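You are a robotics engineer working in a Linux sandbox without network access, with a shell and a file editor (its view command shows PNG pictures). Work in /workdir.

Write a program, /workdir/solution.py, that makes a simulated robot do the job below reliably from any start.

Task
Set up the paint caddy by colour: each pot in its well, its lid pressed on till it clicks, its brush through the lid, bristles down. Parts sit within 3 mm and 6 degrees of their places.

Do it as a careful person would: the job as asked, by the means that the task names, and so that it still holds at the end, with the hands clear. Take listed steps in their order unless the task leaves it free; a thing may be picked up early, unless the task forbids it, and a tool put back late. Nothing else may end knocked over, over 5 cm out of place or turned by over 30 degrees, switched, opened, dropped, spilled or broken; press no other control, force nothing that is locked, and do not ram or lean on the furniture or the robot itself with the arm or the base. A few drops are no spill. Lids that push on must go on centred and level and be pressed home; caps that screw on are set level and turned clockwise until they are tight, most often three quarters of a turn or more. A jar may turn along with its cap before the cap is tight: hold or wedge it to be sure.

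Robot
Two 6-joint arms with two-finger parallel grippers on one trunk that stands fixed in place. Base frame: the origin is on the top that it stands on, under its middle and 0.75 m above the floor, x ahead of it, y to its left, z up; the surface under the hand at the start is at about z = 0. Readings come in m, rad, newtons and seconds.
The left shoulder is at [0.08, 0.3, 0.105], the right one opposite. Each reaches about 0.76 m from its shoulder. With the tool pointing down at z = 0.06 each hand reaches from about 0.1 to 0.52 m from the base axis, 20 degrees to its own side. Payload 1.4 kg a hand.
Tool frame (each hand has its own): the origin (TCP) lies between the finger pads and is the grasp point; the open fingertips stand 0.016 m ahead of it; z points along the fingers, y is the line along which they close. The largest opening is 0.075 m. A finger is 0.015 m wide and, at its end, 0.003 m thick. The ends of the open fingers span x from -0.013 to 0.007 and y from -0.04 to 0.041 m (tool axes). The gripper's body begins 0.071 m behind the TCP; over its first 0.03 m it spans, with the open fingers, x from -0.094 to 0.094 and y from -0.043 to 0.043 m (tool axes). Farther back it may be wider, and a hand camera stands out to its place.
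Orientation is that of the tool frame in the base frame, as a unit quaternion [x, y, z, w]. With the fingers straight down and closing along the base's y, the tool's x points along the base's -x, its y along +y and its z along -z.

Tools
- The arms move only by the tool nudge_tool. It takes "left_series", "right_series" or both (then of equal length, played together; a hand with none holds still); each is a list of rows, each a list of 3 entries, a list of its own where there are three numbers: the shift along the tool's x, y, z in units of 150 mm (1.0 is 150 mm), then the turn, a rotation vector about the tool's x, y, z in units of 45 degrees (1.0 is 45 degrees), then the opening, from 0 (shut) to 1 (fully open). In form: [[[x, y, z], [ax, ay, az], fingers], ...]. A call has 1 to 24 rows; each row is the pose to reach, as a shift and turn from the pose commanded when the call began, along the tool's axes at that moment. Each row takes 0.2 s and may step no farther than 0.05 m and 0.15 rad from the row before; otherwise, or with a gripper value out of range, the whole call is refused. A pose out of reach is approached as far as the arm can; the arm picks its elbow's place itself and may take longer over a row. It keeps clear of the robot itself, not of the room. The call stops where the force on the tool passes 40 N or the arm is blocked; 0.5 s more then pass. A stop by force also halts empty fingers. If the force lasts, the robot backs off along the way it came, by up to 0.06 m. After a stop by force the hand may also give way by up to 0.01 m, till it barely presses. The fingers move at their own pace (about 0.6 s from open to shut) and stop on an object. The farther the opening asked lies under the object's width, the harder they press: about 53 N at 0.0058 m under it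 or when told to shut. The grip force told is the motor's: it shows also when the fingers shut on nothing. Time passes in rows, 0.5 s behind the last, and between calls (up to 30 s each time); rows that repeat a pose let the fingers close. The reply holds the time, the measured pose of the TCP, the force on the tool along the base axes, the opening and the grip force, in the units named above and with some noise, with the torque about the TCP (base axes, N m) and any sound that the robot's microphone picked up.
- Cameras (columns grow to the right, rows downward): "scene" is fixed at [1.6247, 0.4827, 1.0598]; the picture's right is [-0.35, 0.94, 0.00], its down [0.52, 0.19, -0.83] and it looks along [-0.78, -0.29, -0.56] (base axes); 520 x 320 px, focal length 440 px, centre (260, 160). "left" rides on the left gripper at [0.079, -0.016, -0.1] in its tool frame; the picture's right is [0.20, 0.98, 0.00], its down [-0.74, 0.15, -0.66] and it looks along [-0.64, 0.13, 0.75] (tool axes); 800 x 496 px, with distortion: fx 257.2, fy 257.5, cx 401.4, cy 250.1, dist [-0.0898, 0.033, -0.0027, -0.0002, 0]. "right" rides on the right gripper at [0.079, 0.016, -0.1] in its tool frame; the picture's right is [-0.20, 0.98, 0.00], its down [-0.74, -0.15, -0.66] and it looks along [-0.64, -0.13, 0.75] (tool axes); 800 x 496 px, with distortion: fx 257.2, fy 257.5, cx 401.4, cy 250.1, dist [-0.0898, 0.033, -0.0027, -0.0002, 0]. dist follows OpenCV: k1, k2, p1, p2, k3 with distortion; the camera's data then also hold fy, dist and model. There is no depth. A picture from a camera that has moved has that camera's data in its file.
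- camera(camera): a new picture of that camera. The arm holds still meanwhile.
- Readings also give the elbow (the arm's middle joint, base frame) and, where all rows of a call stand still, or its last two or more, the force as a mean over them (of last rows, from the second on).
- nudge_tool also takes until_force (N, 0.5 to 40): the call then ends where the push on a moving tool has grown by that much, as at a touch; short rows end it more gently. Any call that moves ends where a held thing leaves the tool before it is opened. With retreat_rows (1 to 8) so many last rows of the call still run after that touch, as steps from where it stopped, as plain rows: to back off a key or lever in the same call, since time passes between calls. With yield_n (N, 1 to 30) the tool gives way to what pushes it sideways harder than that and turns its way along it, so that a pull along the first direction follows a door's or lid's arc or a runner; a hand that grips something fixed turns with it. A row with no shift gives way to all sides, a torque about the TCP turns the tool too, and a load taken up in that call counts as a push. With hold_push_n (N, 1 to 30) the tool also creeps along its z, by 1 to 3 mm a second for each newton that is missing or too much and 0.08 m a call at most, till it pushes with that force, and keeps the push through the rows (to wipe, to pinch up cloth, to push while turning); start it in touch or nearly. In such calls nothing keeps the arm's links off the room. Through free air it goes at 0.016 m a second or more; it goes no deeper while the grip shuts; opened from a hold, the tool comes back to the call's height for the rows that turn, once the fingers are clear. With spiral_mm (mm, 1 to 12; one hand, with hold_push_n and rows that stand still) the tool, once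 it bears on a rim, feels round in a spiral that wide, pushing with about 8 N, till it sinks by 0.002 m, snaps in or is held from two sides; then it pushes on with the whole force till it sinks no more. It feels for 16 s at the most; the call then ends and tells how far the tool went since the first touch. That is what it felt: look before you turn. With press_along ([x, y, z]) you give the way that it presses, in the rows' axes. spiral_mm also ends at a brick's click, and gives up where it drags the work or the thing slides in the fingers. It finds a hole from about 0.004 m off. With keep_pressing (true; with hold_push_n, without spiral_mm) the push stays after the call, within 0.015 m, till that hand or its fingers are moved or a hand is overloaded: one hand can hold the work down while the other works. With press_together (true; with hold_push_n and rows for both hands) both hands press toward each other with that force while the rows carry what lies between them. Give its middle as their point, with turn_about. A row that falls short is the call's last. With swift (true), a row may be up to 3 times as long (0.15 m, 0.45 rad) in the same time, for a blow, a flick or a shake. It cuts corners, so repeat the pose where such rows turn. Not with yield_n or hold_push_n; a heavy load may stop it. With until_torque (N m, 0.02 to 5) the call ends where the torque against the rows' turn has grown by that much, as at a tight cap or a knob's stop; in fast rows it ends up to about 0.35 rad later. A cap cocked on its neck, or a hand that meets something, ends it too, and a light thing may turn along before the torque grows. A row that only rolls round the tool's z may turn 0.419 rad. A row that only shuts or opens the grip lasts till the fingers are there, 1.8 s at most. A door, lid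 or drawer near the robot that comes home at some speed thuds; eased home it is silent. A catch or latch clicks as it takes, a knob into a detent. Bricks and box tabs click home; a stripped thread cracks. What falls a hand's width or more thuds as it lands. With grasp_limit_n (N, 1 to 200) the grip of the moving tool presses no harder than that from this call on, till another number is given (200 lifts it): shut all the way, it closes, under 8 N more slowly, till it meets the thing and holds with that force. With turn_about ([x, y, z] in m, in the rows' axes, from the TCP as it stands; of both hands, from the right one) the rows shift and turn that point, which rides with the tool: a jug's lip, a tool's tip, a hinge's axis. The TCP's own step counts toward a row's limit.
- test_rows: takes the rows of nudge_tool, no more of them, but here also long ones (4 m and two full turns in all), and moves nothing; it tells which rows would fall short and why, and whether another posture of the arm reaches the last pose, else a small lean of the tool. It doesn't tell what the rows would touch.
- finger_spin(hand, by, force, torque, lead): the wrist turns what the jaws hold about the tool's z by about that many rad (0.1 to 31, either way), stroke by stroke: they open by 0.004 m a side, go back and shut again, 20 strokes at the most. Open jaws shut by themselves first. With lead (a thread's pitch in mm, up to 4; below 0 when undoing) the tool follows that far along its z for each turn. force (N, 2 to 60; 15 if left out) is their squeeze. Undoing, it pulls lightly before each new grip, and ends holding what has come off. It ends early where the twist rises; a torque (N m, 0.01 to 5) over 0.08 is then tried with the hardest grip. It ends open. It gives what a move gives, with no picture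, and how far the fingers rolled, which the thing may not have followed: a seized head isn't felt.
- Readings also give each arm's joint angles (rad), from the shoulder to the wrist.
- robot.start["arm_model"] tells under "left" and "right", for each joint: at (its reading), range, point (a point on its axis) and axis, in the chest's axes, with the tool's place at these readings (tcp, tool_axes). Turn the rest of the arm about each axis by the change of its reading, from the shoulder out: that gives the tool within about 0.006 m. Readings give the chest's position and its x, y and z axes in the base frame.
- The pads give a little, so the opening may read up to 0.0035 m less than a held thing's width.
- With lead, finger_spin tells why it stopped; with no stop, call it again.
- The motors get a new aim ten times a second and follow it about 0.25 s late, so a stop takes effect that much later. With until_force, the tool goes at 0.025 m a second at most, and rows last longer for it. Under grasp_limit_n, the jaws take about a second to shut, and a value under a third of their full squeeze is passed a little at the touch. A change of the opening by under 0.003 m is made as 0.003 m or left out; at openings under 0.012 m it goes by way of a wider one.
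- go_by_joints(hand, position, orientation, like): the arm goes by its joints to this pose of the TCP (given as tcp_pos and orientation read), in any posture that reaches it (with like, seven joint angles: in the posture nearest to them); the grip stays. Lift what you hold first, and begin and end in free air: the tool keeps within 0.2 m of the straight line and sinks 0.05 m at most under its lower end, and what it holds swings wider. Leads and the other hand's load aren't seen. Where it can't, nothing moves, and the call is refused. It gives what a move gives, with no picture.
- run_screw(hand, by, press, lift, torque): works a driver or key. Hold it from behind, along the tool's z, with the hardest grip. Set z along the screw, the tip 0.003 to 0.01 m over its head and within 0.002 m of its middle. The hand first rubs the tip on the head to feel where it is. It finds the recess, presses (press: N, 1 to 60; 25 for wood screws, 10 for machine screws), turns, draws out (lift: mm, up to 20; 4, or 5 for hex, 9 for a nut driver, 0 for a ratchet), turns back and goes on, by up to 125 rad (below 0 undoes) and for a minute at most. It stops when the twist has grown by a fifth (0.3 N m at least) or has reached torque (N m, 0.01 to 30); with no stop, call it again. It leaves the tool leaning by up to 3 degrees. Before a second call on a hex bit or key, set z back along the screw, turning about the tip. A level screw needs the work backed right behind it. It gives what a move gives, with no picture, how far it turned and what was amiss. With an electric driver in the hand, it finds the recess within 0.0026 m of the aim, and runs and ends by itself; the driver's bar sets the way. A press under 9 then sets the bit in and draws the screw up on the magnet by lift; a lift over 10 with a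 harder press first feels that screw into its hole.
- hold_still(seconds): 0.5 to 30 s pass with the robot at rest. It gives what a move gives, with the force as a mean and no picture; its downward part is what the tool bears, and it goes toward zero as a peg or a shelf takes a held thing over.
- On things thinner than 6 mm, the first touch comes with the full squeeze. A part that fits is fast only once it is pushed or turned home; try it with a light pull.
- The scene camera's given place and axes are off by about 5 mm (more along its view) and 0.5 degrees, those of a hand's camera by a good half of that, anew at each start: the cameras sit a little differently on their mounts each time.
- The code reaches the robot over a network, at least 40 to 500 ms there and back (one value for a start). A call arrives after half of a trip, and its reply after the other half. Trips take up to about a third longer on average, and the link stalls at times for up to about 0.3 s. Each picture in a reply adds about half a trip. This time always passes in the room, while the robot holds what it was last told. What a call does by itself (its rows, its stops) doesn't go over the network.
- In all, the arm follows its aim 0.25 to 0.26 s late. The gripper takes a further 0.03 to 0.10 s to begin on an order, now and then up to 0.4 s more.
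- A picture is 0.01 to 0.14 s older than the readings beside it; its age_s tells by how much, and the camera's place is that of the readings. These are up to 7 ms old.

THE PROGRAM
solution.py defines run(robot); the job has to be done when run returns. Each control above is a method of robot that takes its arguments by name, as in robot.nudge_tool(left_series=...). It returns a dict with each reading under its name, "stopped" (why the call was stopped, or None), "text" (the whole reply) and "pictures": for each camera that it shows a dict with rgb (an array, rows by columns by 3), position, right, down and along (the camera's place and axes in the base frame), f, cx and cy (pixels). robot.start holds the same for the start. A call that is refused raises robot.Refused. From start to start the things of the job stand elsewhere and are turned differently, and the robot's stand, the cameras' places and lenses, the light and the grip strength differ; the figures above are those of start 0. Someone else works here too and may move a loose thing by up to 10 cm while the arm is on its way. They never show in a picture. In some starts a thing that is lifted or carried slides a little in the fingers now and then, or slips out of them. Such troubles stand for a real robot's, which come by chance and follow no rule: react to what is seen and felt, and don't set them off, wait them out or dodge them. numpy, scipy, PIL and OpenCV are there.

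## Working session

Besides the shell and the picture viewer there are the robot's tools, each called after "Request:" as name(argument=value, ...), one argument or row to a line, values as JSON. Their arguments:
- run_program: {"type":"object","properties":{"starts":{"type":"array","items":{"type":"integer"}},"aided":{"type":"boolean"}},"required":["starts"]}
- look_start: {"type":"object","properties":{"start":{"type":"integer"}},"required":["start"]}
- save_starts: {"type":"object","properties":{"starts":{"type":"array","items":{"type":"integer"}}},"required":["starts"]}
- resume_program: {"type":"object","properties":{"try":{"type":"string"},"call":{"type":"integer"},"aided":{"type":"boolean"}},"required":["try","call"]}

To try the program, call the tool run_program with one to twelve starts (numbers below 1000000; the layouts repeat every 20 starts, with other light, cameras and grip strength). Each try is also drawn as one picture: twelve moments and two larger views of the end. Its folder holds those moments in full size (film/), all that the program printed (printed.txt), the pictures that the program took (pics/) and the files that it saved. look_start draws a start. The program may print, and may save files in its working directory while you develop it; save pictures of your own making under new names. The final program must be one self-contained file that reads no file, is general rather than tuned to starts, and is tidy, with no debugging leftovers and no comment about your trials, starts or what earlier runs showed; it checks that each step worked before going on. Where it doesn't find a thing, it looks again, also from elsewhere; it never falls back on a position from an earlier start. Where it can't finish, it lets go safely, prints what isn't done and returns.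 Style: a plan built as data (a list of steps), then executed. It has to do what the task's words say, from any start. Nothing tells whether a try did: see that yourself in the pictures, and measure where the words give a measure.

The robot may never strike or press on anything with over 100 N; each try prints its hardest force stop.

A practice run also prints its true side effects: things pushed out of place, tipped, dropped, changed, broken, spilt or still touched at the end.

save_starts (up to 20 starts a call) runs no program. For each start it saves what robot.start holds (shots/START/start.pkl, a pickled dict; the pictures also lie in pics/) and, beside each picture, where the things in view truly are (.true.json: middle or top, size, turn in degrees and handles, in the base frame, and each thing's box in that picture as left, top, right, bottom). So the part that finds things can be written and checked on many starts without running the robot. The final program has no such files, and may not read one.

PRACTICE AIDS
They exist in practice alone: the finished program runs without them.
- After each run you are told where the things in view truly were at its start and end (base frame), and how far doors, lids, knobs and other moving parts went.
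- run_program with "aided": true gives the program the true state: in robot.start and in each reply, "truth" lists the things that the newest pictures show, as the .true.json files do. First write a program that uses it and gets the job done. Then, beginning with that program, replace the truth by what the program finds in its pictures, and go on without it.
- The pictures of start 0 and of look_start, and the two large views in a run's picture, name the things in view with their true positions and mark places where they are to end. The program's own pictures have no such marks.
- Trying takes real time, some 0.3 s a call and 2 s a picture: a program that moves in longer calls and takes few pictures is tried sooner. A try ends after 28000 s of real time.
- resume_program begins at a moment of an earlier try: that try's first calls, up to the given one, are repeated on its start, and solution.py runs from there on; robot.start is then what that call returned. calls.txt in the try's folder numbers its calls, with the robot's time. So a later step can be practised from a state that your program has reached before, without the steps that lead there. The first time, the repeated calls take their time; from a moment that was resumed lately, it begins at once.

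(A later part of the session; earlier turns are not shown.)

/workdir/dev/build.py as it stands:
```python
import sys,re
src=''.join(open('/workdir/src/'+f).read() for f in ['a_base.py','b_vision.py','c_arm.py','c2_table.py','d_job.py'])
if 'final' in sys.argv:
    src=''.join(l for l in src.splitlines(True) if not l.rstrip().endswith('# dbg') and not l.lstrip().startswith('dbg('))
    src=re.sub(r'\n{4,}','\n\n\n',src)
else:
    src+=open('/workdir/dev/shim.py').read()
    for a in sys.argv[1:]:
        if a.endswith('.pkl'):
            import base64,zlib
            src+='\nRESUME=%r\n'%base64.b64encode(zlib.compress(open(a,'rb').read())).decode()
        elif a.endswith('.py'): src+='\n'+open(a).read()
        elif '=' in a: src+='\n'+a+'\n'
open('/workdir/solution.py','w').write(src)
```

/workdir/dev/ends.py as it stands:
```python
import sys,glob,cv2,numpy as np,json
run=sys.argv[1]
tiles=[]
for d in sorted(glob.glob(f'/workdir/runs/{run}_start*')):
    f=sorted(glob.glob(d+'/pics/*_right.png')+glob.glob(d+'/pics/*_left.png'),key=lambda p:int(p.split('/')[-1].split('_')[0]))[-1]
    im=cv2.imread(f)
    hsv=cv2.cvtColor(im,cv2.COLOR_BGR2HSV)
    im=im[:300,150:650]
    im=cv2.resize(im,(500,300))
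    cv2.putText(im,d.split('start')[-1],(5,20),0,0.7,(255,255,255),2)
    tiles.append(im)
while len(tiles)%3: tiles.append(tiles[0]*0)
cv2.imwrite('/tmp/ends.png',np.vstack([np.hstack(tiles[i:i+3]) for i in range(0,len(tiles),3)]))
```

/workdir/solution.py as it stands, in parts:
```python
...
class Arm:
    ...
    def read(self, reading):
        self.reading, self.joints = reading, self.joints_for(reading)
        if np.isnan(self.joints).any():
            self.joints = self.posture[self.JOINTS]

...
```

```bash
cd /workdir && cp solution.py /tmp/dev_025.py && rm -rf /tmp/src_025 && cp -r src /tmp/src_025 && python3 dev/ends.py 025; grep -E 'choose .*brush|placed|final|across' runs/025_start601/dbg.txt | cut -c1-220 | head -80; cat runs/025_start601/printed.txt | tail -20
```

```text
[63 p17 152s] placed yellow pot True home True 
[90 p21 195s] placed orange pot True home True 
[117 p25 237s] placed red pot True home True 
[143 p29 278s] placed purple pot True home True 
[174 p33 325s] placed blue pot True home True 
[205 p37 369s] placed green pot True home True 
[236 p41 422s] placed yellow lid True home True 
[266 p45 470s] placed orange lid True home True 
[291 p49 516s] placed red lid True home True 
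[318 p53 564s] placed purple lid True home True 
[347 p57 623s] placed blue lid True home True 
[374 p61 676s] placed green lid True home True 
[374 p61 676s] choose yellow brush [249.2 -99.    9. ] ax[0. 0.] right cost 5.3 tilt 30.0 yaw 75.0  [ 431.6 -165.5   21. ]
[409 p66 725s] placed yellow brush True home False 
[409 p66 725s] choose yellow brush [ 429.9 -167.    21.1] ax[2.  2.1] right cost 5.1 tilt 35.0 yaw 22.0  [ 431.6 -165.5   21. ]
[454 p71 780s] placed yellow brush True home True 
[454 p71 780s] choose orange brush [250.5   0.5   9.1] ax[0.1 0.1] right cost 5.5 tilt 35.0 yaw 82.0  [432.5 -77.5  21. ]
[490 p76 833s] placed orange brush True home False 
[490 p76 833s] choose orange brush [433.3 -78.9  21. ] ax[-1.5  1.6] right cost 5.4 tilt 35.0 yaw 30.0  [432.5 -77.5  21. ]
[531 p81 885s] placed orange brush True home True 
[531 p81 885s] choose red brush [ 248.2 -150.7    9. ] ax[0.1 0. ] right cost 7.2 tilt 40.0 yaw 7.0  [433.4  10.5  21. ]
[570 p86 938s] placed red brush True home False 
[570 p86 938s] choose red brush [435.8  10.7  21. ] ax[0. 0.] right cost 6.4 tilt 40.0 yaw 38.0  [433.4  10.5  21. ]
[610 p91 989s] placed red brush True home False 
[610 p91 989s] choose red brush [435.6  10.8  21. ] ax[0. 0.] right cost 6.4 tilt 40.0 yaw 38.0  [433.4  10.5  21. ]
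[650 p96 1039s] placed red brush True home False 
[650 p96 1039s] choose red brush [433.5  10.1  21. ] ax[2.3 0.8] right cost 6.6 tilt 40.0 yaw 38.0  [433.4  10.5  21. ]
[694 p101 1093s] placed red brush True home True 
[694 p101 1093s] choose purple brush [250.  -50.4   9.1] ax[0.1 0.1] right cost 4.7 tilt 30.0 yaw 53.0  [ 343.6 -164.6   21. ]
[729 p106 1139s] placed purple brush True home True 
[729 p106 1139s] choose blue brush [252.4  48.8   8.9] ax[-0.  0.] right cost 4.9 tilt 30.0 yaw 60.0  [344.5 -76.6  21. ]
[763 p111 1185s] placed blue brush True home True 
[763 p111 1185s] choose green brush [ 247.5 -201.2    9. ] ax[ 0.1 -0.1] right cost 5.1 tilt 35.0 yaw 22.0  [345.4  11.4  21. ]
[797 p116 1233s] placed green brush True home False 
[797 p116 1233s] choose green brush [346.7  13.1  21. ] ax[0. 0.] right cost 5.3 tilt 35.0 yaw 45.0  [345.4  11.4  21. ]
[840 p121 1289s] placed green brush True home True 
[842 p122 1294s] across red brush <56 s0.98 c0.75> lean 3.6 dir [-0.73, 0.69] was [1.5 0.4] seen [0.8 1.9] 
[842 p122 1294s] across orange brush <67 s0.99 c0.88> lean 1.4 dir [-0.55, 0.84] was [ 1.6 -0.9] seen [ 1.1 -0.3] 
[842 p122 1294s] across yellow brush <65 s0.98 c0.87> lean 1.0 dir [-0.24, 0.97] was [ 1.2 -0.7] seen [-0.5 -0.2] 
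[842 p122 1294s] across green brush <69 s1.00 c0.90> lean 0.3 dir [-0.87, 0.49] was [-0.1  0. ] seen [-1.8  1. ] 
[842 p122 1294s] across blue brush <67 s1.00 c0.87> lean 0.5 dir [-0.75, 0.67] was [-0.9 -0.6] seen [-1.2  0.8] 
[842 p122 1294s] across purple brush <62 s0.98 c0.82> lean 1.1 dir [-0.4, 0.92] was [-1.4 -0.4] seen [-0.7  0.1] 
[845 p123 1305s] across red brush <66 s0.99 c0.87> lean 1.6 dir [0.57, 0.82] was [0.4 1.4] seen [-0.1  1.2] 
[845 p123 1305s] across orange brush <25 s1.00 c0.32> lean 0.8 dir [0.78, 0.63] was [ 1.2 -0.3] seen [1.2 0.7] 
[845 p123 1305s] across yellow brush <70 s1.00 c0.92> lean 1.6 dir [0.87, 0.49] was [0.9 0.2] seen [0.7 1.3] 
[845 p123 1305s] across blue brush <64 s0.97 c0.87> lean 1.0 dir [0.94, 0.34] was [-1.8  0.2] seen [-1.3 -1.1] 
[845 p123 1305s] across purple brush <68 s1.00 c0.89> lean 1.5 dir [0.97, 0.24] was [-1.5 -0.2] seen [-1.6 -1.3] 
[845 p123 1305s] final red brush [0.1 1. ] True 
[845 p123 1305s] final orange brush [ 1.2 -0.3] True 
[845 p123 1305s] final yellow brush [1.2 0.4] True 
[845 p123 1305s] final green brush [-1.8  1. ] False 
[845 p123 1305s] final blue brush [-1.8  0.2] True 
[845 p123 1305s] final purple brush [-1.8 -0.3] True 
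[845 p123 1305s] choose green brush [343.6  12.4  21. ] ax[0. 0.] left cost 5.1 tilt 35.0 yaw -45.0  [345.4  11.4  21. ]
[889 p128 1362s] placed green brush True home True 
[891 p129 1366s] across red brush <67 s1.00 c0.87> lean 2.5 dir [0.54, 0.84] was [0.1 1. ] seen [-0.6  1.5] 
[891 p129 1366s] across orange brush <69 s1.00 c0.90> lean 0.8 dir [0.76, 0.64] was [ 1.2 -0.3] seen [0.9 1.3] 
[891 p129 1366s] across yellow brush <70 s1.00 c0.92> lean 1.8 dir [0.87, 0.5] was [1.2 0.4] seen [0.6 1.4] 
[891 p129 1366s] across green brush <59 s0.97 c0.79> lean 0.7 dir [0.82, 0.57] was [-1.6 -0.6] seen [-1.3 -0.8] 
[891 p129 1366s] across blue brush <66 s1.00 c0.87> lean 0.5 dir [0.94, 0.35] was [-1.8  0.2] seen [-1.6 -0.5] 
[891 p129 1366s] across purple brush <68 s1.00 c0.89> lean 1.4 dir [0.97, 0.25] was [-1.8 -0.3] seen [-1.6 -1.2] 
[894 p130 1376s] across red brush <58 s0.98 c0.78> lean 4.6 dir [-0.73, 0.68] was [0.1 1. ] seen [1.2 2.3] 
[894 p130 1376s] across orange brush <67 s0.97 c0.90> lean 1.3 dir [-0.55, 0.83] was [1.8 0.2] seen [ 1.1 -0.3] 
[894 p130 1376s] across yellow brush <66 s1.00 c0.87> lean 1.0 dir [-0.26, 0.97] was [1.2 0.4] seen [-0.5 -0.2] 
[894 p130 1376s] across green brush <69 s1.00 c0.90> lean 0.8 dir [-0.87, 0.49] was [-1.5 -0.5] seen [-1.2  0.3] 
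[894 p130 1376s] across blue brush <67 s1.00 c0.87> lean 0.4 dir [-0.75, 0.66] was [-1.8  0.2] seen [-1.2  0.9] 
[894 p130 1376s] across purple brush <63 s1.00 c0.82> lean 1.2 dir [-0.42, 0.91] was [-1.8 -0.3] seen [-0.7  0.1] 
[894 p130 1376s] final red brush [0.1 1. ] True 
[894 p130 1376s] final orange brush [1.8 0.2] True 
[894 p130 1376s] final yellow brush [1.2 0.3] True 
[894 p130 1376s] final green brush [-1.6 -0.4] True 
[894 p130 1376s] final blue brush [-1.8  0.2] True 
[894 p130 1376s] final purple brush [-1.8 -0.4] True 
The caddy is set up.
real 3205 cpu 198 sim 1383
```

View /tmp/ends.png

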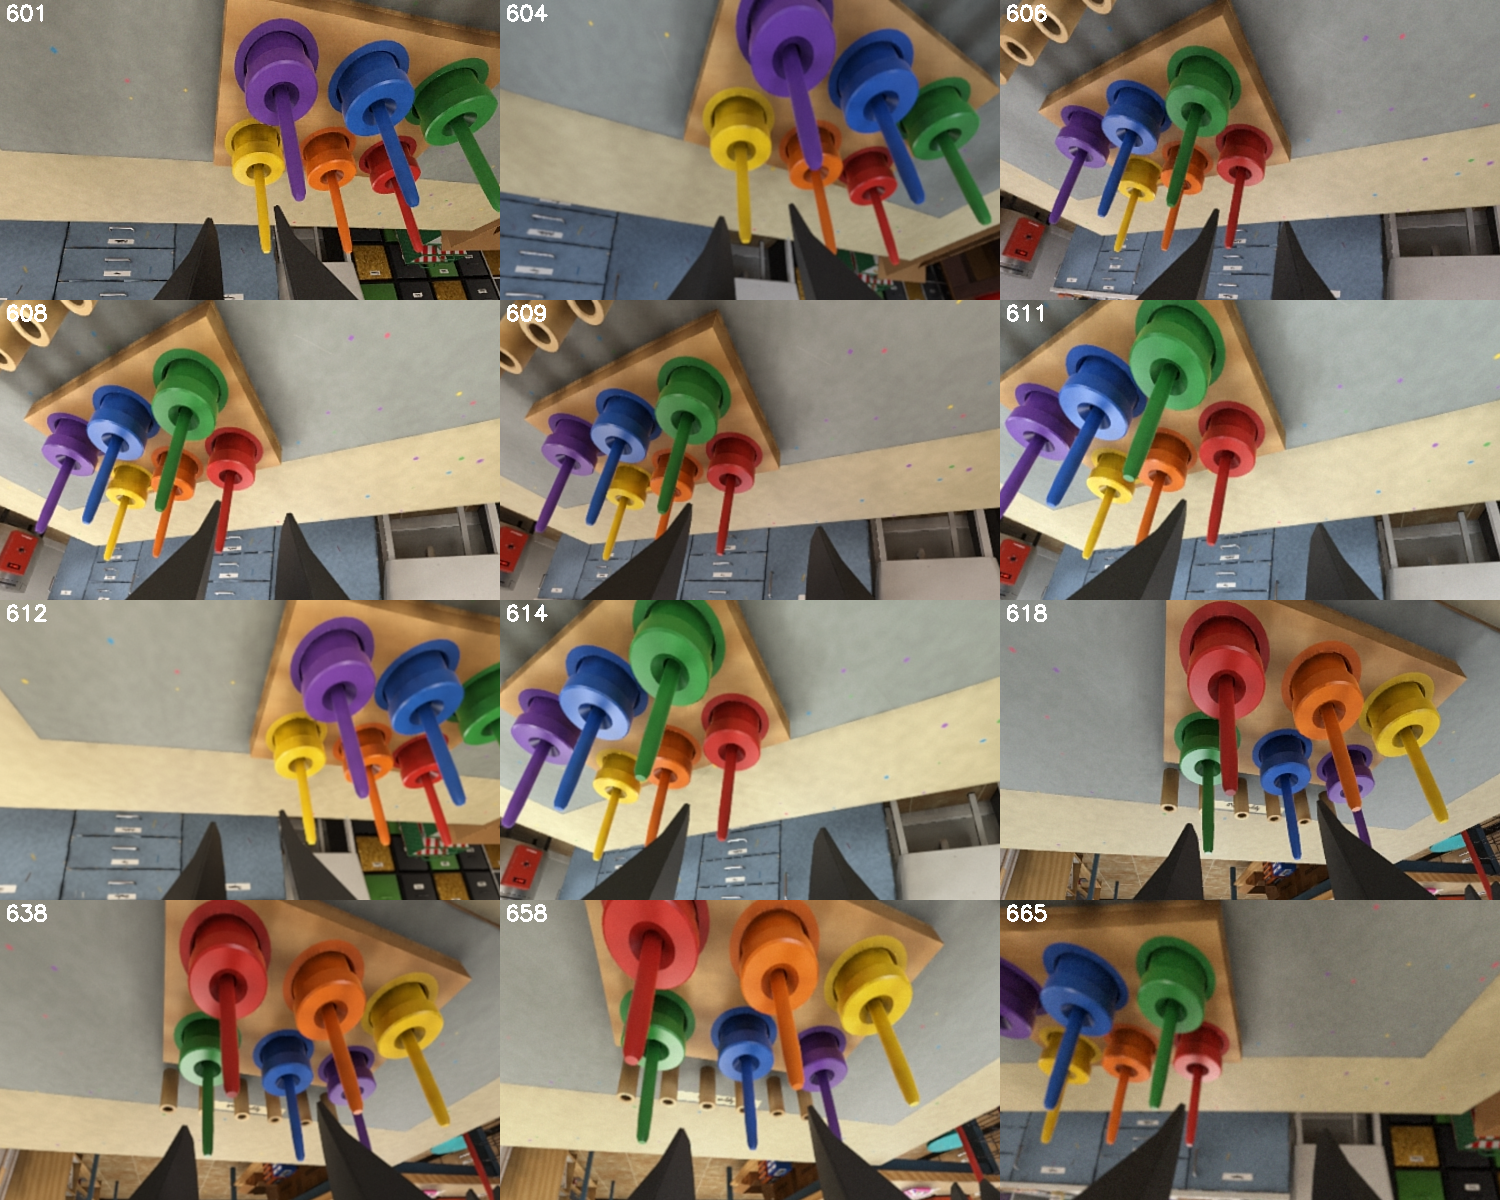

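```bash
cd /workdir && python3 dev/build.py final && python3 dev/lint.py; cp solution.py /tmp/final_026.py; wc -l solution.py; grep -nE 'dbg|open\(|imwrite|truth|pickle|start[0-9]|TODO|debug' solution.py; python3 -c "import ast;ast.parse(open('solution.py').read());print('ok')"; sed -n 1,420p solution.py
```

```text
1514 solution.py
ok
"""Set up a paint caddy by colour: each pot in its well, its lid pressed on, its brush through the lid.

The hand cameras guide everything. The caddy's six rings serve as a target that calibrates the
arms, the parts are measured by fitting their outlines, and each part is measured again in the
fingers before it goes in. Lengths are in metres, poses are 4 x 4 matrices in the base frame.
"""
import itertools
from contextlib import suppress

import cv2
import numpy as np
from scipy.linalg import block_diag
from scipy.optimize import least_squares
from scipy.sparse.csgraph import dijkstra
from scipy.spatial.transform import Rotation

KINDS = ("pot", "lid", "brush")
COLOURS = ("red", "orange", "yellow", "green", "blue", "purple")
PLAIN, BLIND = 6, 7  # pixel labels besides the colours

# The kit. Profiles are (radius, height) from the foot up.
MAT = 0.009
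CADDY_TOP = 0.037
CADDY_HALF = (0.088, 0.133, 0.0185)
WELL_PITCH = 0.088
WELLS = WELL_PITCH * np.array([(i - 0.5, j - 1, 0) for i in range(2) for j in range(3)])
SLEEVE_TOP = 0.069
PROFILES = {
    "ring": [(0.0358, 0.0)],
    "pot": [(0.0236, 0.0), (0.0246, 0.001), (0.0246, 0.0548), (0.0234, 0.056)],
    "lid": [(0.0284, 0.0), (0.0284, 0.0153), (0.0274, 0.0163)],
    "funnel": [(0.014, 0.0163)],  # its mouth, which stands out where the top of a lid shines
    "brush": [(0.0049, 0.0422), (0.0055, 0.11), (0.0051, 0.141), (0.0034, 0.1493)],  # its coloured handle
    "stub": [(0.0051, 0.0565), (0.0055, 0.11), (0.0051, 0.141), (0.0034, 0.1493)],  # what shows of it in a sleeve
    "sleeve": [(0.0105, 0.0), (0.0105, SLEEVE_TOP - MAT)],
}
PROFILES["shaft"] = PROFILES["brush"]  # without the top face, which may shine white
SEAT = {"pot": 0.017, "lid": 0.0605, "brush": 0.021}  # height of a part's foot when it is home
WAIST = 0.047  # where the lid's hole is on a brush that is home
PLAY = 0.0013  # of a brush in that hole
TIPPED = 0.0035  # a brush whose top is farther from the middle of the hole doesn't stand on its foot
MOUTH = {"pot": CADDY_TOP, "lid": 0.073, "brush": 0.077}  # height of what it goes into
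HOVER = {"pot": 0.105, "lid": 0.118, "brush": 0.118}  # height of its foot on the way there
GRIP_HEIGHT = {"pot": 0.037, "lid": 0.0115, "brush": 0.122}
GRIP_OPENING = {"pot": 0.070, "lid": 0.075, "brush": 0.034}
BEST_TILT = {"pot": 15, "lid": 15, "brush": 28}
STRIDE = {"pot": 0.006, "lid": 0.004, "brush": 0.008}  # of the steps by which it is lowered into its place
PAUSE = {"pot": 0.0, "lid": 0.002, "brush": 0.022}  # so far above its place it is pressed, or aimed once more
JAMMED = {"pot": 0.009, "lid": 0.0065, "brush": 0.012}  # stopped so far above its place, it rests on an edge
ASIDE = np.array([(0, 0, 0), (0, 0, 0), (18, 0, 0), (-9, 16, 0), (-9, -16, 0), (-22, 0, 0), (11, 19, 0),
                  (11, -19, 0)]) / 10000  # where to try then
PRESS = (15, 20, 25, 29, 32, 35)  # newtons on a lid, till it clicks
LIFT = 0.075
TOUCH = 4.5  # newtons that tell a touch from the friction of the joints
SIGHT = 0.45  # how far a hand camera sees well
NEAR = 0.13  # parts so near the work are checked in each picture
WORK_AREA = ((0.06, 0.62), (-0.66, 0.66))

# The hand, in the tool frame.
FULL_OPENING = 0.075
PINCH = np.array([0.0, 0.0, 0.010])
FINGER_EDGES = np.array([[(7, 1.6, 15.5), (7, 6.2, -10.3)], [(7, 6.2, -10.3), (7, 22.4, -47)],
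                         [(-4.5, 0, 16), (-31.8, 0, -18)]]) / 1000
FINGER_HULLS = [np.array(hull) / 1000 for hull in (
    [(7, 0, 16), (7, 2, 16), (-5, 0, 17), (7, 6.5, -10), (7, 0, -10), (-27, 0, -11)],
    [(7, 0, -10), (7, 6.5, -10), (-27, 0, -11), (7, 24, -51), (7, 24, -68), (7, 0, -68), (-50, 0, -45)])]
FINGER_BALLS = np.array([
    (2, 2, 12, 4.5), (-2, 2, 5, 7), (-6, 2, -5, 10), (1, 4, -15, 6), (-16, 3, -16, 10), (-2, 7, -27, 9),
    (-24, 6, -28, 11), (-3, 11, -40, 11), (-22, 10, -40, 12), (-42, 8, -44, 11), (-4, 12, -55, 12),
    (-25, 12, -57, 13), (-48, 12, -57, 13), (-70, 12, -60, 12), (-85, 12, -63, 9)]) / 1000
BODY_BALLS = np.array([(x, y, -85, 20) for x in (-75, -45, -12) for y in (-30, 0, 30)]
                      + [(-45, 0, z, 34) for z in (-115, -150, -185)]) / 1000

# Spreads of a turn and a shift.
LOOSE = np.repeat([0.1, 0.05], 3)
SLACK = np.repeat([0.004, 0.001], 3)
FREE = np.repeat([0.15, 0.01], 3)
STANDING = np.array([0.002, 0.002, 0.002, 0.01, 0.01, 0.0015])
SLEEVED = np.array([0.002, 0.002, 0.002, 0.01, 0.01, 0.0002])
SEATED = {"pot": np.array([0.002, 0.002, 0.002, 0.001, 0.001, 0.0005]),
          "lid": np.array([0.002, 0.002, 0.002, 0.002, 0.002, 0.0003]),
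          "brush": np.array([0.06, 0.06, 0.002, 0.001, 0.001, 0.0005])}
LEANS = np.array(list(itertools.product(np.linspace(-0.36, 0.36, 19), np.linspace(-0.36, 0.36, 19), [0])))
PINCHED = np.array([0.01, 0.1, 0.01, 0.003, 0.001, 0.003])
STEADY = np.array([0.01, 0.005, 0.01, 0.0012, 0.001, 0.0025])  # a held brush that hasn't met anything
SWELL = 0.3  # pixels by which an outline may seem too wide or too narrow

UP = np.array([0.0, 0.0, 1.0])


class Trouble(Exception):
    """A step did not go as meant."""


# ---------------------------------------------------------------- geometry

def unit(v):
    return v / np.maximum(np.linalg.norm(v, axis=-1, keepdims=True), 1e-12)


def capped(v, length):
    return unit(v) * min(np.linalg.norm(v), length)


def dot(a, b):
    return (a * b).sum(-1)


def turn(vector):
    vector = np.asarray(vector, float)
    return Rotation.from_rotvec(vector.reshape(-1, 3)).as_matrix().reshape(vector.shape + (3,))


def pose(position=(0, 0, 0), rotation=np.eye(3)):
    position = np.asarray(position, float)
    result = np.zeros(np.broadcast_shapes(position.shape[:-1], rotation.shape[:-2]) + (4, 4))
    result[..., :3, :3], result[..., :3, 3], result[..., 3, 3] = rotation, position, 1
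    return result


def inverse(frame):
    back = np.swapaxes(frame[..., :3, :3], -1, -2)
    return pose(-dot(back, frame[..., None, :3, 3]), back)


def carry(frame, points):
    """Points (n, 3) given in a frame, or in many frames, in the base frame."""
    return points @ np.swapaxes(frame[..., :3, :3], -1, -2) + frame[..., None, :3, 3]


def moved(frame, step):
    """The frame turned by step[:3] about its origin and shifted by step[3:]."""
    return pose(frame[..., :3, 3] + step[..., 3:], turn(step[..., :3]) @ frame[..., :3, :3])


def step_to(goal, frame):
    """The step for which moved(frame, step) is the goal."""
    spin = goal[..., :3, :3] @ np.swapaxes(frame[..., :3, :3], -1, -2)
    vector = Rotation.from_matrix(spin.reshape(-1, 3, 3)).as_rotvec().reshape(spin.shape[:-1])
    return np.concatenate([vector, goal[..., :3, 3] - frame[..., :3, 3]], -1)


def raised(frame, height):
    return pose(np.multiply.outer(height, UP)) @ frame


def standing(foot, axis=UP):
    """The pose of a round thing from its foot and axis."""
    axis = np.asarray(axis, float)
    about = unit(np.cross(UP, axis) + [1e-9, 0, 0])
    return pose(foot, turn(about * np.arccos(np.clip(axis[..., 2:], -1, 1))))


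def pointing(yaw, tilt):
    """The tool pointing down, its fingers tilted away from its camera toward the heading yaw."""
    return turn(np.multiply.outer(yaw, UP)) @ turn(np.multiply.outer(tilt, [0, -1, 0])) @ np.diag([-1.0, 1, -1])


def backed(tool, distance):
    """The tool drawn back as straight up as it can go without moving across its fingers."""
    across = tool[..., :3, 1]
    return pose(unit(UP - across * across[..., 2:]) * np.asarray(distance)[..., None]) @ tool


def grip_on(kind, yaw, tilt):
    """The tool's pose in the frame of a part that it grips."""
    return pose(UP * GRIP_HEIGHT[kind], pointing(yaw, tilt)) @ pose(-PINCH)


def spots(cell, height):
    """A grid over the work area."""
    return np.stack(np.meshgrid(*(np.arange(*span, cell) for span in WORK_AREA), [height], indexing="ij"), -1)[:, :, 0]


def distance(a, b):
    return np.linalg.norm(a - b, axis=-1)


def lean(frame):
    return np.degrees(np.arccos(np.clip(frame[..., 2, 2], -1, 1)))


def size(kind):
    """Radius and height."""
    return np.max(PROFILES[kind], axis=0)


POLE = (pose((0, 0, 0.5)), (0.05, 0.05, 0.5), True)  # the robot's trunk
FOOT_HALF = (0.042, 0.106, 0.067)  # the room that the robot keeps free round the foot of an arm


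class Thing:
    """A round thing; its frame lies in the middle of its foot, with z along its axis."""

    def __init__(self, kind, colour=None, frame=None):
        self.kind, self.colour, self.frame = kind, colour, frame
        self.radius, self.height = size(kind)
        self.sure = False  # whether a picture has shown it at its frame
        self.clicked, self.last_seen, self.placings = False, None, 0
        self.sought_from = []  # the postures from which it has been looked for since it was last seen

    def __str__(self):
        return f"{self.colour} {self.kind}"

    @property
    def middle(self):
        return self.frame[:3, 3] + self.frame[:3, 2] * self.height / 2

    def forget(self):
        self.frame, self.sure = None, False

    def solid(self):
        return pose(self.middle, self.frame[:3, :3]), (self.radius, self.radius, max(self.height / 2, 0.001)), True

    def balls(self):
        """Balls (x, y, z, radius) that fill its outside, in its own frame."""
        small = min(self.radius, 0.006)
        angles = np.linspace(0, 2 * np.pi, 12 if self.radius > small else 1, endpoint=False)
        heights = np.linspace(small, self.height - small, int(self.height / 0.014) + 1)
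        ring = self.radius - small
        return np.array([(ring * np.cos(a), ring * np.sin(a), z, small) for a in angles for z in heights])


class Solids:
    """Cylinders and boxes, each given as (frame, half sizes, whether it is round).

    Those that are alike have the colour of what is looked for, so that they hide it even from behind.
    """

    def __init__(self, solids, alike=()):
        self.alike = np.array([False] * len(solids) + [True] * len(alike))[:, None]
        solids = [*solids, *alike]
        self.into = inverse(np.array([s[0] for s in solids]))
        self.half = np.array([s[1] for s in solids], float)[:, None]
        self.round = np.array([s[2] for s in solids])[:, None]

    def distance(self, points):
        local = carry(self.into, points.reshape(-1, 3))
        over = np.abs(local) - self.half
        x = np.where(self.round, np.hypot(local[..., 0], local[..., 1]) - self.half[..., 0], over[..., 0])
        y, z = np.where(self.round, -1.0, over[..., 1]), over[..., 2]
        outside = np.sqrt(np.maximum(x, 0) ** 2 + np.maximum(y, 0) ** 2 + np.maximum(z, 0) ** 2)
        inside = np.minimum(np.maximum(np.maximum(x, y), z), 0)
        return (outside + inside).min(0).reshape(points.shape[:-1])

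    def hide(self, eye, points):
        """Which of the points a solid hides from the eye."""
        start = carry(self.into, eye[None])
        ray = carry(self.into, points) - start + 1e-12
        half = self.half + [0.002, 0.002, 0.0]
        ends = np.stack([(-half - start) / ray, (half - start) / ray])
        enter, leave = ends.min(0).max(-1), ends.max(0).min(-1)
        a, b = dot(ray[..., :2], ray[..., :2]), dot(ray[..., :2], start[..., :2])
        square = b * b - a * (dot(start[..., :2], start[..., :2]) - half[..., 0] ** 2)
        root = np.sqrt(np.maximum(square, 0))
        enter = np.where(self.round, np.maximum(enter, (-b - root) / a), enter)
        leave = np.where(self.round, np.minimum(leave, (-b + root) / a), leave)
        return ((enter < leave) & (leave > 0) & ((leave < 0.99) | self.alike)).any(0)


def outline(kind, frames, eye, count):
    """The outline of a round thing at each of the frames as seen from the eye.

    Gives points, their outward directions across the view, and which of them are on the outline.
    """
    profile = np.array(PROFILES[kind])
    along = np.diff(profile, axis=0)
    faces = np.vstack([(0, -1), unit(np.c_[along[:, 1], -along[:, 0]]), (0, kind != "shaft")])
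    seen_from = carry(inverse(frames), eye[None])
    angles = np.linspace(0, 2 * np.pi, count, endpoint=False)
    radial = np.c_[np.cos(angles), np.sin(angles), np.zeros(count)]
    points, normals, valid = [], [], []
    for i, (radius, height) in enumerate(profile):
        circle = radial * radius + UP * height
        sight = seen_from - circle
        below, above = (dot(sight, radial * face[0] + UP * face[1]) > 0 for face in faces[i:i + 2])
        normal = unit(np.cross(np.cross(UP, radial), sight))
        inner = profile[:, 1].mean() * UP - circle
        points.append(np.broadcast_to(circle, sight.shape))
        normals.append(-normal * np.sign(dot(normal, inner))[..., None])
        valid.append(below != above)
    for start, run, face in zip(profile, along, faces[1:]):
        share = (np.arange(int(run[1] * count * 4)) + 0.5) / max(int(run[1] * count * 4), 1)
        cosine = (start[0] - face[1] * (seen_from[..., 2] - start[1]) / face[0]) / np.hypot(
            seen_from[..., 0], seen_from[..., 1])
        for side in (-1, 1):
            angle = np.arctan2(seen_from[..., 1], seen_from[..., 0]) + side * np.arccos(np.clip(cosine, -1, 1))
            out = np.stack([np.cos(angle), np.sin(angle), 0 * angle], -1)
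            line = out * (start[0] + share * run[0])[:, None] + UP * (start[1] + share * run[1])[:, None]
            points.append(line)
            normals.append(np.broadcast_to(out * face[0] + UP * face[1], line.shape))
            valid.append(np.broadcast_to(np.abs(cosine) < 1, line.shape[:-1]))
    points, normals, valid = (np.concatenate(part, 1) for part in (points, normals, valid))
    return carry(frames, points), normals @ np.swapaxes(frames[:, :3, :3], 1, 2), valid


# ---------------------------------------------------------------- seeing

def camera_pose(picture):
    axes = np.transpose([picture["right"], picture["down"], picture["along"]])
    return pose(picture["position"], Rotation.from_matrix(axes).as_matrix())


def colour_labels(image):
    hue, strength, light = cv2.split(cv2.cvtColor(cv2.GaussianBlur(image, (0, 0), 0.7) / 255, cv2.COLOR_RGB2HSV))
    hue = np.where(hue > 330, hue - 360, hue)
    orange = ((hue < 26) & (strength > 0.33)) | ((hue < 33) & (strength > 0.68) & (light > 0.85))
    yellow = (hue > 38) & (hue < 75) & (strength > np.where(hue > 46, 0.33, 0.55))
    tests = [(hue < 9) & (strength > 0.3), (hue > 10) & orange, yellow,
             (hue > 95) & (hue < 165) & (strength > 0.2), (hue > 200) & (hue < 240) & (strength > 0.25),
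             (hue > 248) & (hue < 305) & (strength > 0.18)]
    return np.select([test & (light > 0.04) for test in tests], range(6), PLAIN).astype(np.uint8)


class Fit:
    """The motion that brings a model onto the picture, its covariance, and how well the model then matches."""

    def __init__(self, motion, doubt, matched, visible, total):
        self.motion, self.doubt, self.matched = motion, doubt, matched
        self.support = matched / max(visible, 1)
        self.coverage = visible / max(total, 1)

    def good(self, support=0.7, coverage=0.35):
        return self.support >= support and self.coverage >= coverage and self.matched >= 20


class View:
    """A picture from a hand camera; eye is the camera's pose."""

    def __init__(self, picture, eye):
        rgb = picture["rgb"].astype(np.float32)
        rows, columns = rgb.shape[:2]
        gripper = rgb[int(0.81 * rows):int(0.95 * rows), int(0.4 * columns):int(0.6 * columns)]
        grey = gripper.mean((0, 1)) * (0.96, 1, 0.975)
        self.image = rgb * (grey[1] / grey).astype(np.float32)
        self.labels = colour_labels(self.image)
        clipped = (cv2.GaussianBlur(rgb, (0, 0), 0.7) > 240).sum(2)
        pale = self.image.min(2) > 0.7 * self.image.max(2)
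        self.glare = clipped > pale  # overexposed: it may be of any colour
        self.labels[:2] = self.labels[-2:] = self.labels[:, :2] = self.labels[:, -2:] = BLIND
        self.focal = np.array([picture["f"], picture.get("fy", picture["f"])])
        self.centre = np.array([picture["cx"], picture["cy"]])
        self.distortion = picture.get("dist", np.zeros(5))
        self.eye, self.anchored = eye, False

    def pixels(self, points, eye=None):
        eye = self.eye if eye is None else eye
        local = (points - eye[:3, 3]) @ eye[:3, :3]
        flat = np.clip(local[..., :2] / np.maximum(local[..., 2:], 1e-6), -4, 4)
        flat[local[..., 2] < 0.01] = 4
        x, y = flat[..., 0], flat[..., 1]
        k1, k2, p1, p2, k3 = self.distortion
        r = x * x + y * y
        skew = np.stack([2 * p1 * x * y + p2 * (r + 2 * x * x), p1 * (r + 2 * y * y) + 2 * p2 * x * y], -1)
        return (flat * (1 + r * (k1 + r * (k2 + r * k3)))[..., None] + skew) * self.focal + self.centre

    def label_at(self, pixels):
        """The pixels' labels, and whether they glare."""
        at = np.clip(np.rint(pixels), 0, np.array(self.labels.shape[::-1]) - 1).astype(int)
        labels = self.labels[at[..., 1], at[..., 0]]
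        return labels, self.glare[at[..., 1], at[..., 0]] & (labels != BLIND)

    def cover_fingers(self, mount, opening):
        for hull in FINGER_HULLS:
            pair = [(hull + [0, opening / 2, 0]) * [1, side, 1] for side in (-1, 1)]
            for corners in pair if opening > 0.02 else [np.vstack(pair)]:  # a narrow gap lies in deep shade
                shape = cv2.convexHull(np.rint(self.pixels(corners, mount)).astype(np.int32))
                cv2.fillConvexPoly(self.labels, shape, BLIND)
                cv2.polylines(self.labels, [shape], True, BLIND, 3)
        self.labels[int(0.75 * len(self.labels)):] = BLIND

    def edges(self, pixels, normals, colours, window):
        """How far along each normal the colour ends, whether it does, and whether that can be told."""
        offsets = np.arange(-window - 2, window + 2.01, 0.5)
        line = (pixels[:, None] + offsets[:, None] * normals[:, None]).astype(np.float32)
        values = cv2.remap(self.image, line[..., 0], line[..., 1], cv2.INTER_LINEAR)
        labels, glare = self.label_at(line)
        own = labels == colours[:, None]
        hue = unit((values * own[..., None]).sum(1, keepdims=True))
        values = values - 0.7 * hue * dot(values, hue)[..., None]  # shading counts less than a change of colour
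        slope = np.linalg.norm(values[:, 6:-2] - values[:, 2:-6], axis=2)
        ends = (own | glare)[:, :-8] & ~own[:, 8:] & (labels[:, 8:] != BLIND)
        score = slope * ends * np.where(glare[:, 8:], 0.15, 1)
        rows, best = np.arange(len(pixels)), np.clip(score.argmax(1), 2, slope.shape[1] - 3)
        best += np.stack([slope[rows, best + k] for k in (-1, 0, 1)]).argmax(0) - 1
        before, peak, after = (slope[rows, best + k] for k in (-1, 0, 1))
        fine = np.clip((after - before) / (2 * np.maximum(2 * peak - before - after, 1e-6)), -1, 1)
        inside, outside = len(offsets) // 2 - 5, len(offsets) // 2 + 5
        telling = (own | (labels == PLAIN) & ~glare)[:, inside] & (~own & (labels != BLIND))[:, outside]
        return offsets[4:-4][best] + 0.5 * fine, score.max(1) > 2, telling

    def align(self, things, pivot, spread, solids, windows=(10, 5, 3, 3), above=-1.0):
        """Fit the outlines of rigidly joined things, which may turn and shift by about spread in the frame pivot."""
        axes = block_diag(pivot[:3, :3], pivot[:3, :3], 1)
        values, prior = np.zeros(7), axes @ np.diag(np.r_[spread, SWELL] ** -2.0) @ axes.T
        step, swell = values[:6], values[6:]
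        about, eye = pose(pivot[:3, 3]), self.eye[:3, 3]
        for window in windows:
            motion = moved(about, step) @ inverse(about)
            parts = [outline(t.kind, (motion @ t.frame)[None], eye, 64) for t in things]
            points, outward = (np.concatenate([part[k][part[2]] for part in parts]) for k in (0, 1))
            colours = np.concatenate([np.full(p[2].sum(), COLOURS.index(t.colour)) for p, t in zip(parts, things)])
            points = carry(inverse(motion), points)
            total = (points[:, 2] > above).sum()
            keep = ~solids.hide(eye, points) & (points[:, 2] > above)
            points, outward, colours = points[keep], outward[keep], colours[keep]
            if len(points) < 8:
                return Fit(np.eye(4), np.eye(6), 0, 0, 1)
            now = carry(motion, points)
            start, tangent = self.pixels(now), unit(np.cross(outward, now - eye))
            normals = unit(self.pixels(now + 1e-4 * tangent) - start)[:, ::-1] * (1, -1)
            normals *= np.sign(dot(normals, self.pixels(now + 1e-4 * outward) - start))[:, None]
            offsets, found, telling = self.edges(start, normals, colours, window)
            for _ in range(4):
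                now = carry(moved(about, step) @ inverse(about), points)
                here = self.pixels(now)
                miss = offsets - dot(here - start, normals) - swell
                slope = np.stack([dot(self.pixels(now + e) - here, normals) for e in 1e-5 * np.eye(3)], 1) / 1e-5
                jacobian = np.c_[np.cross(now - pivot[:3, 3] - step[3:], slope), slope, np.ones(len(now))]
                weight = found / (1 + (miss / (0.2 * window)) ** 2)
```

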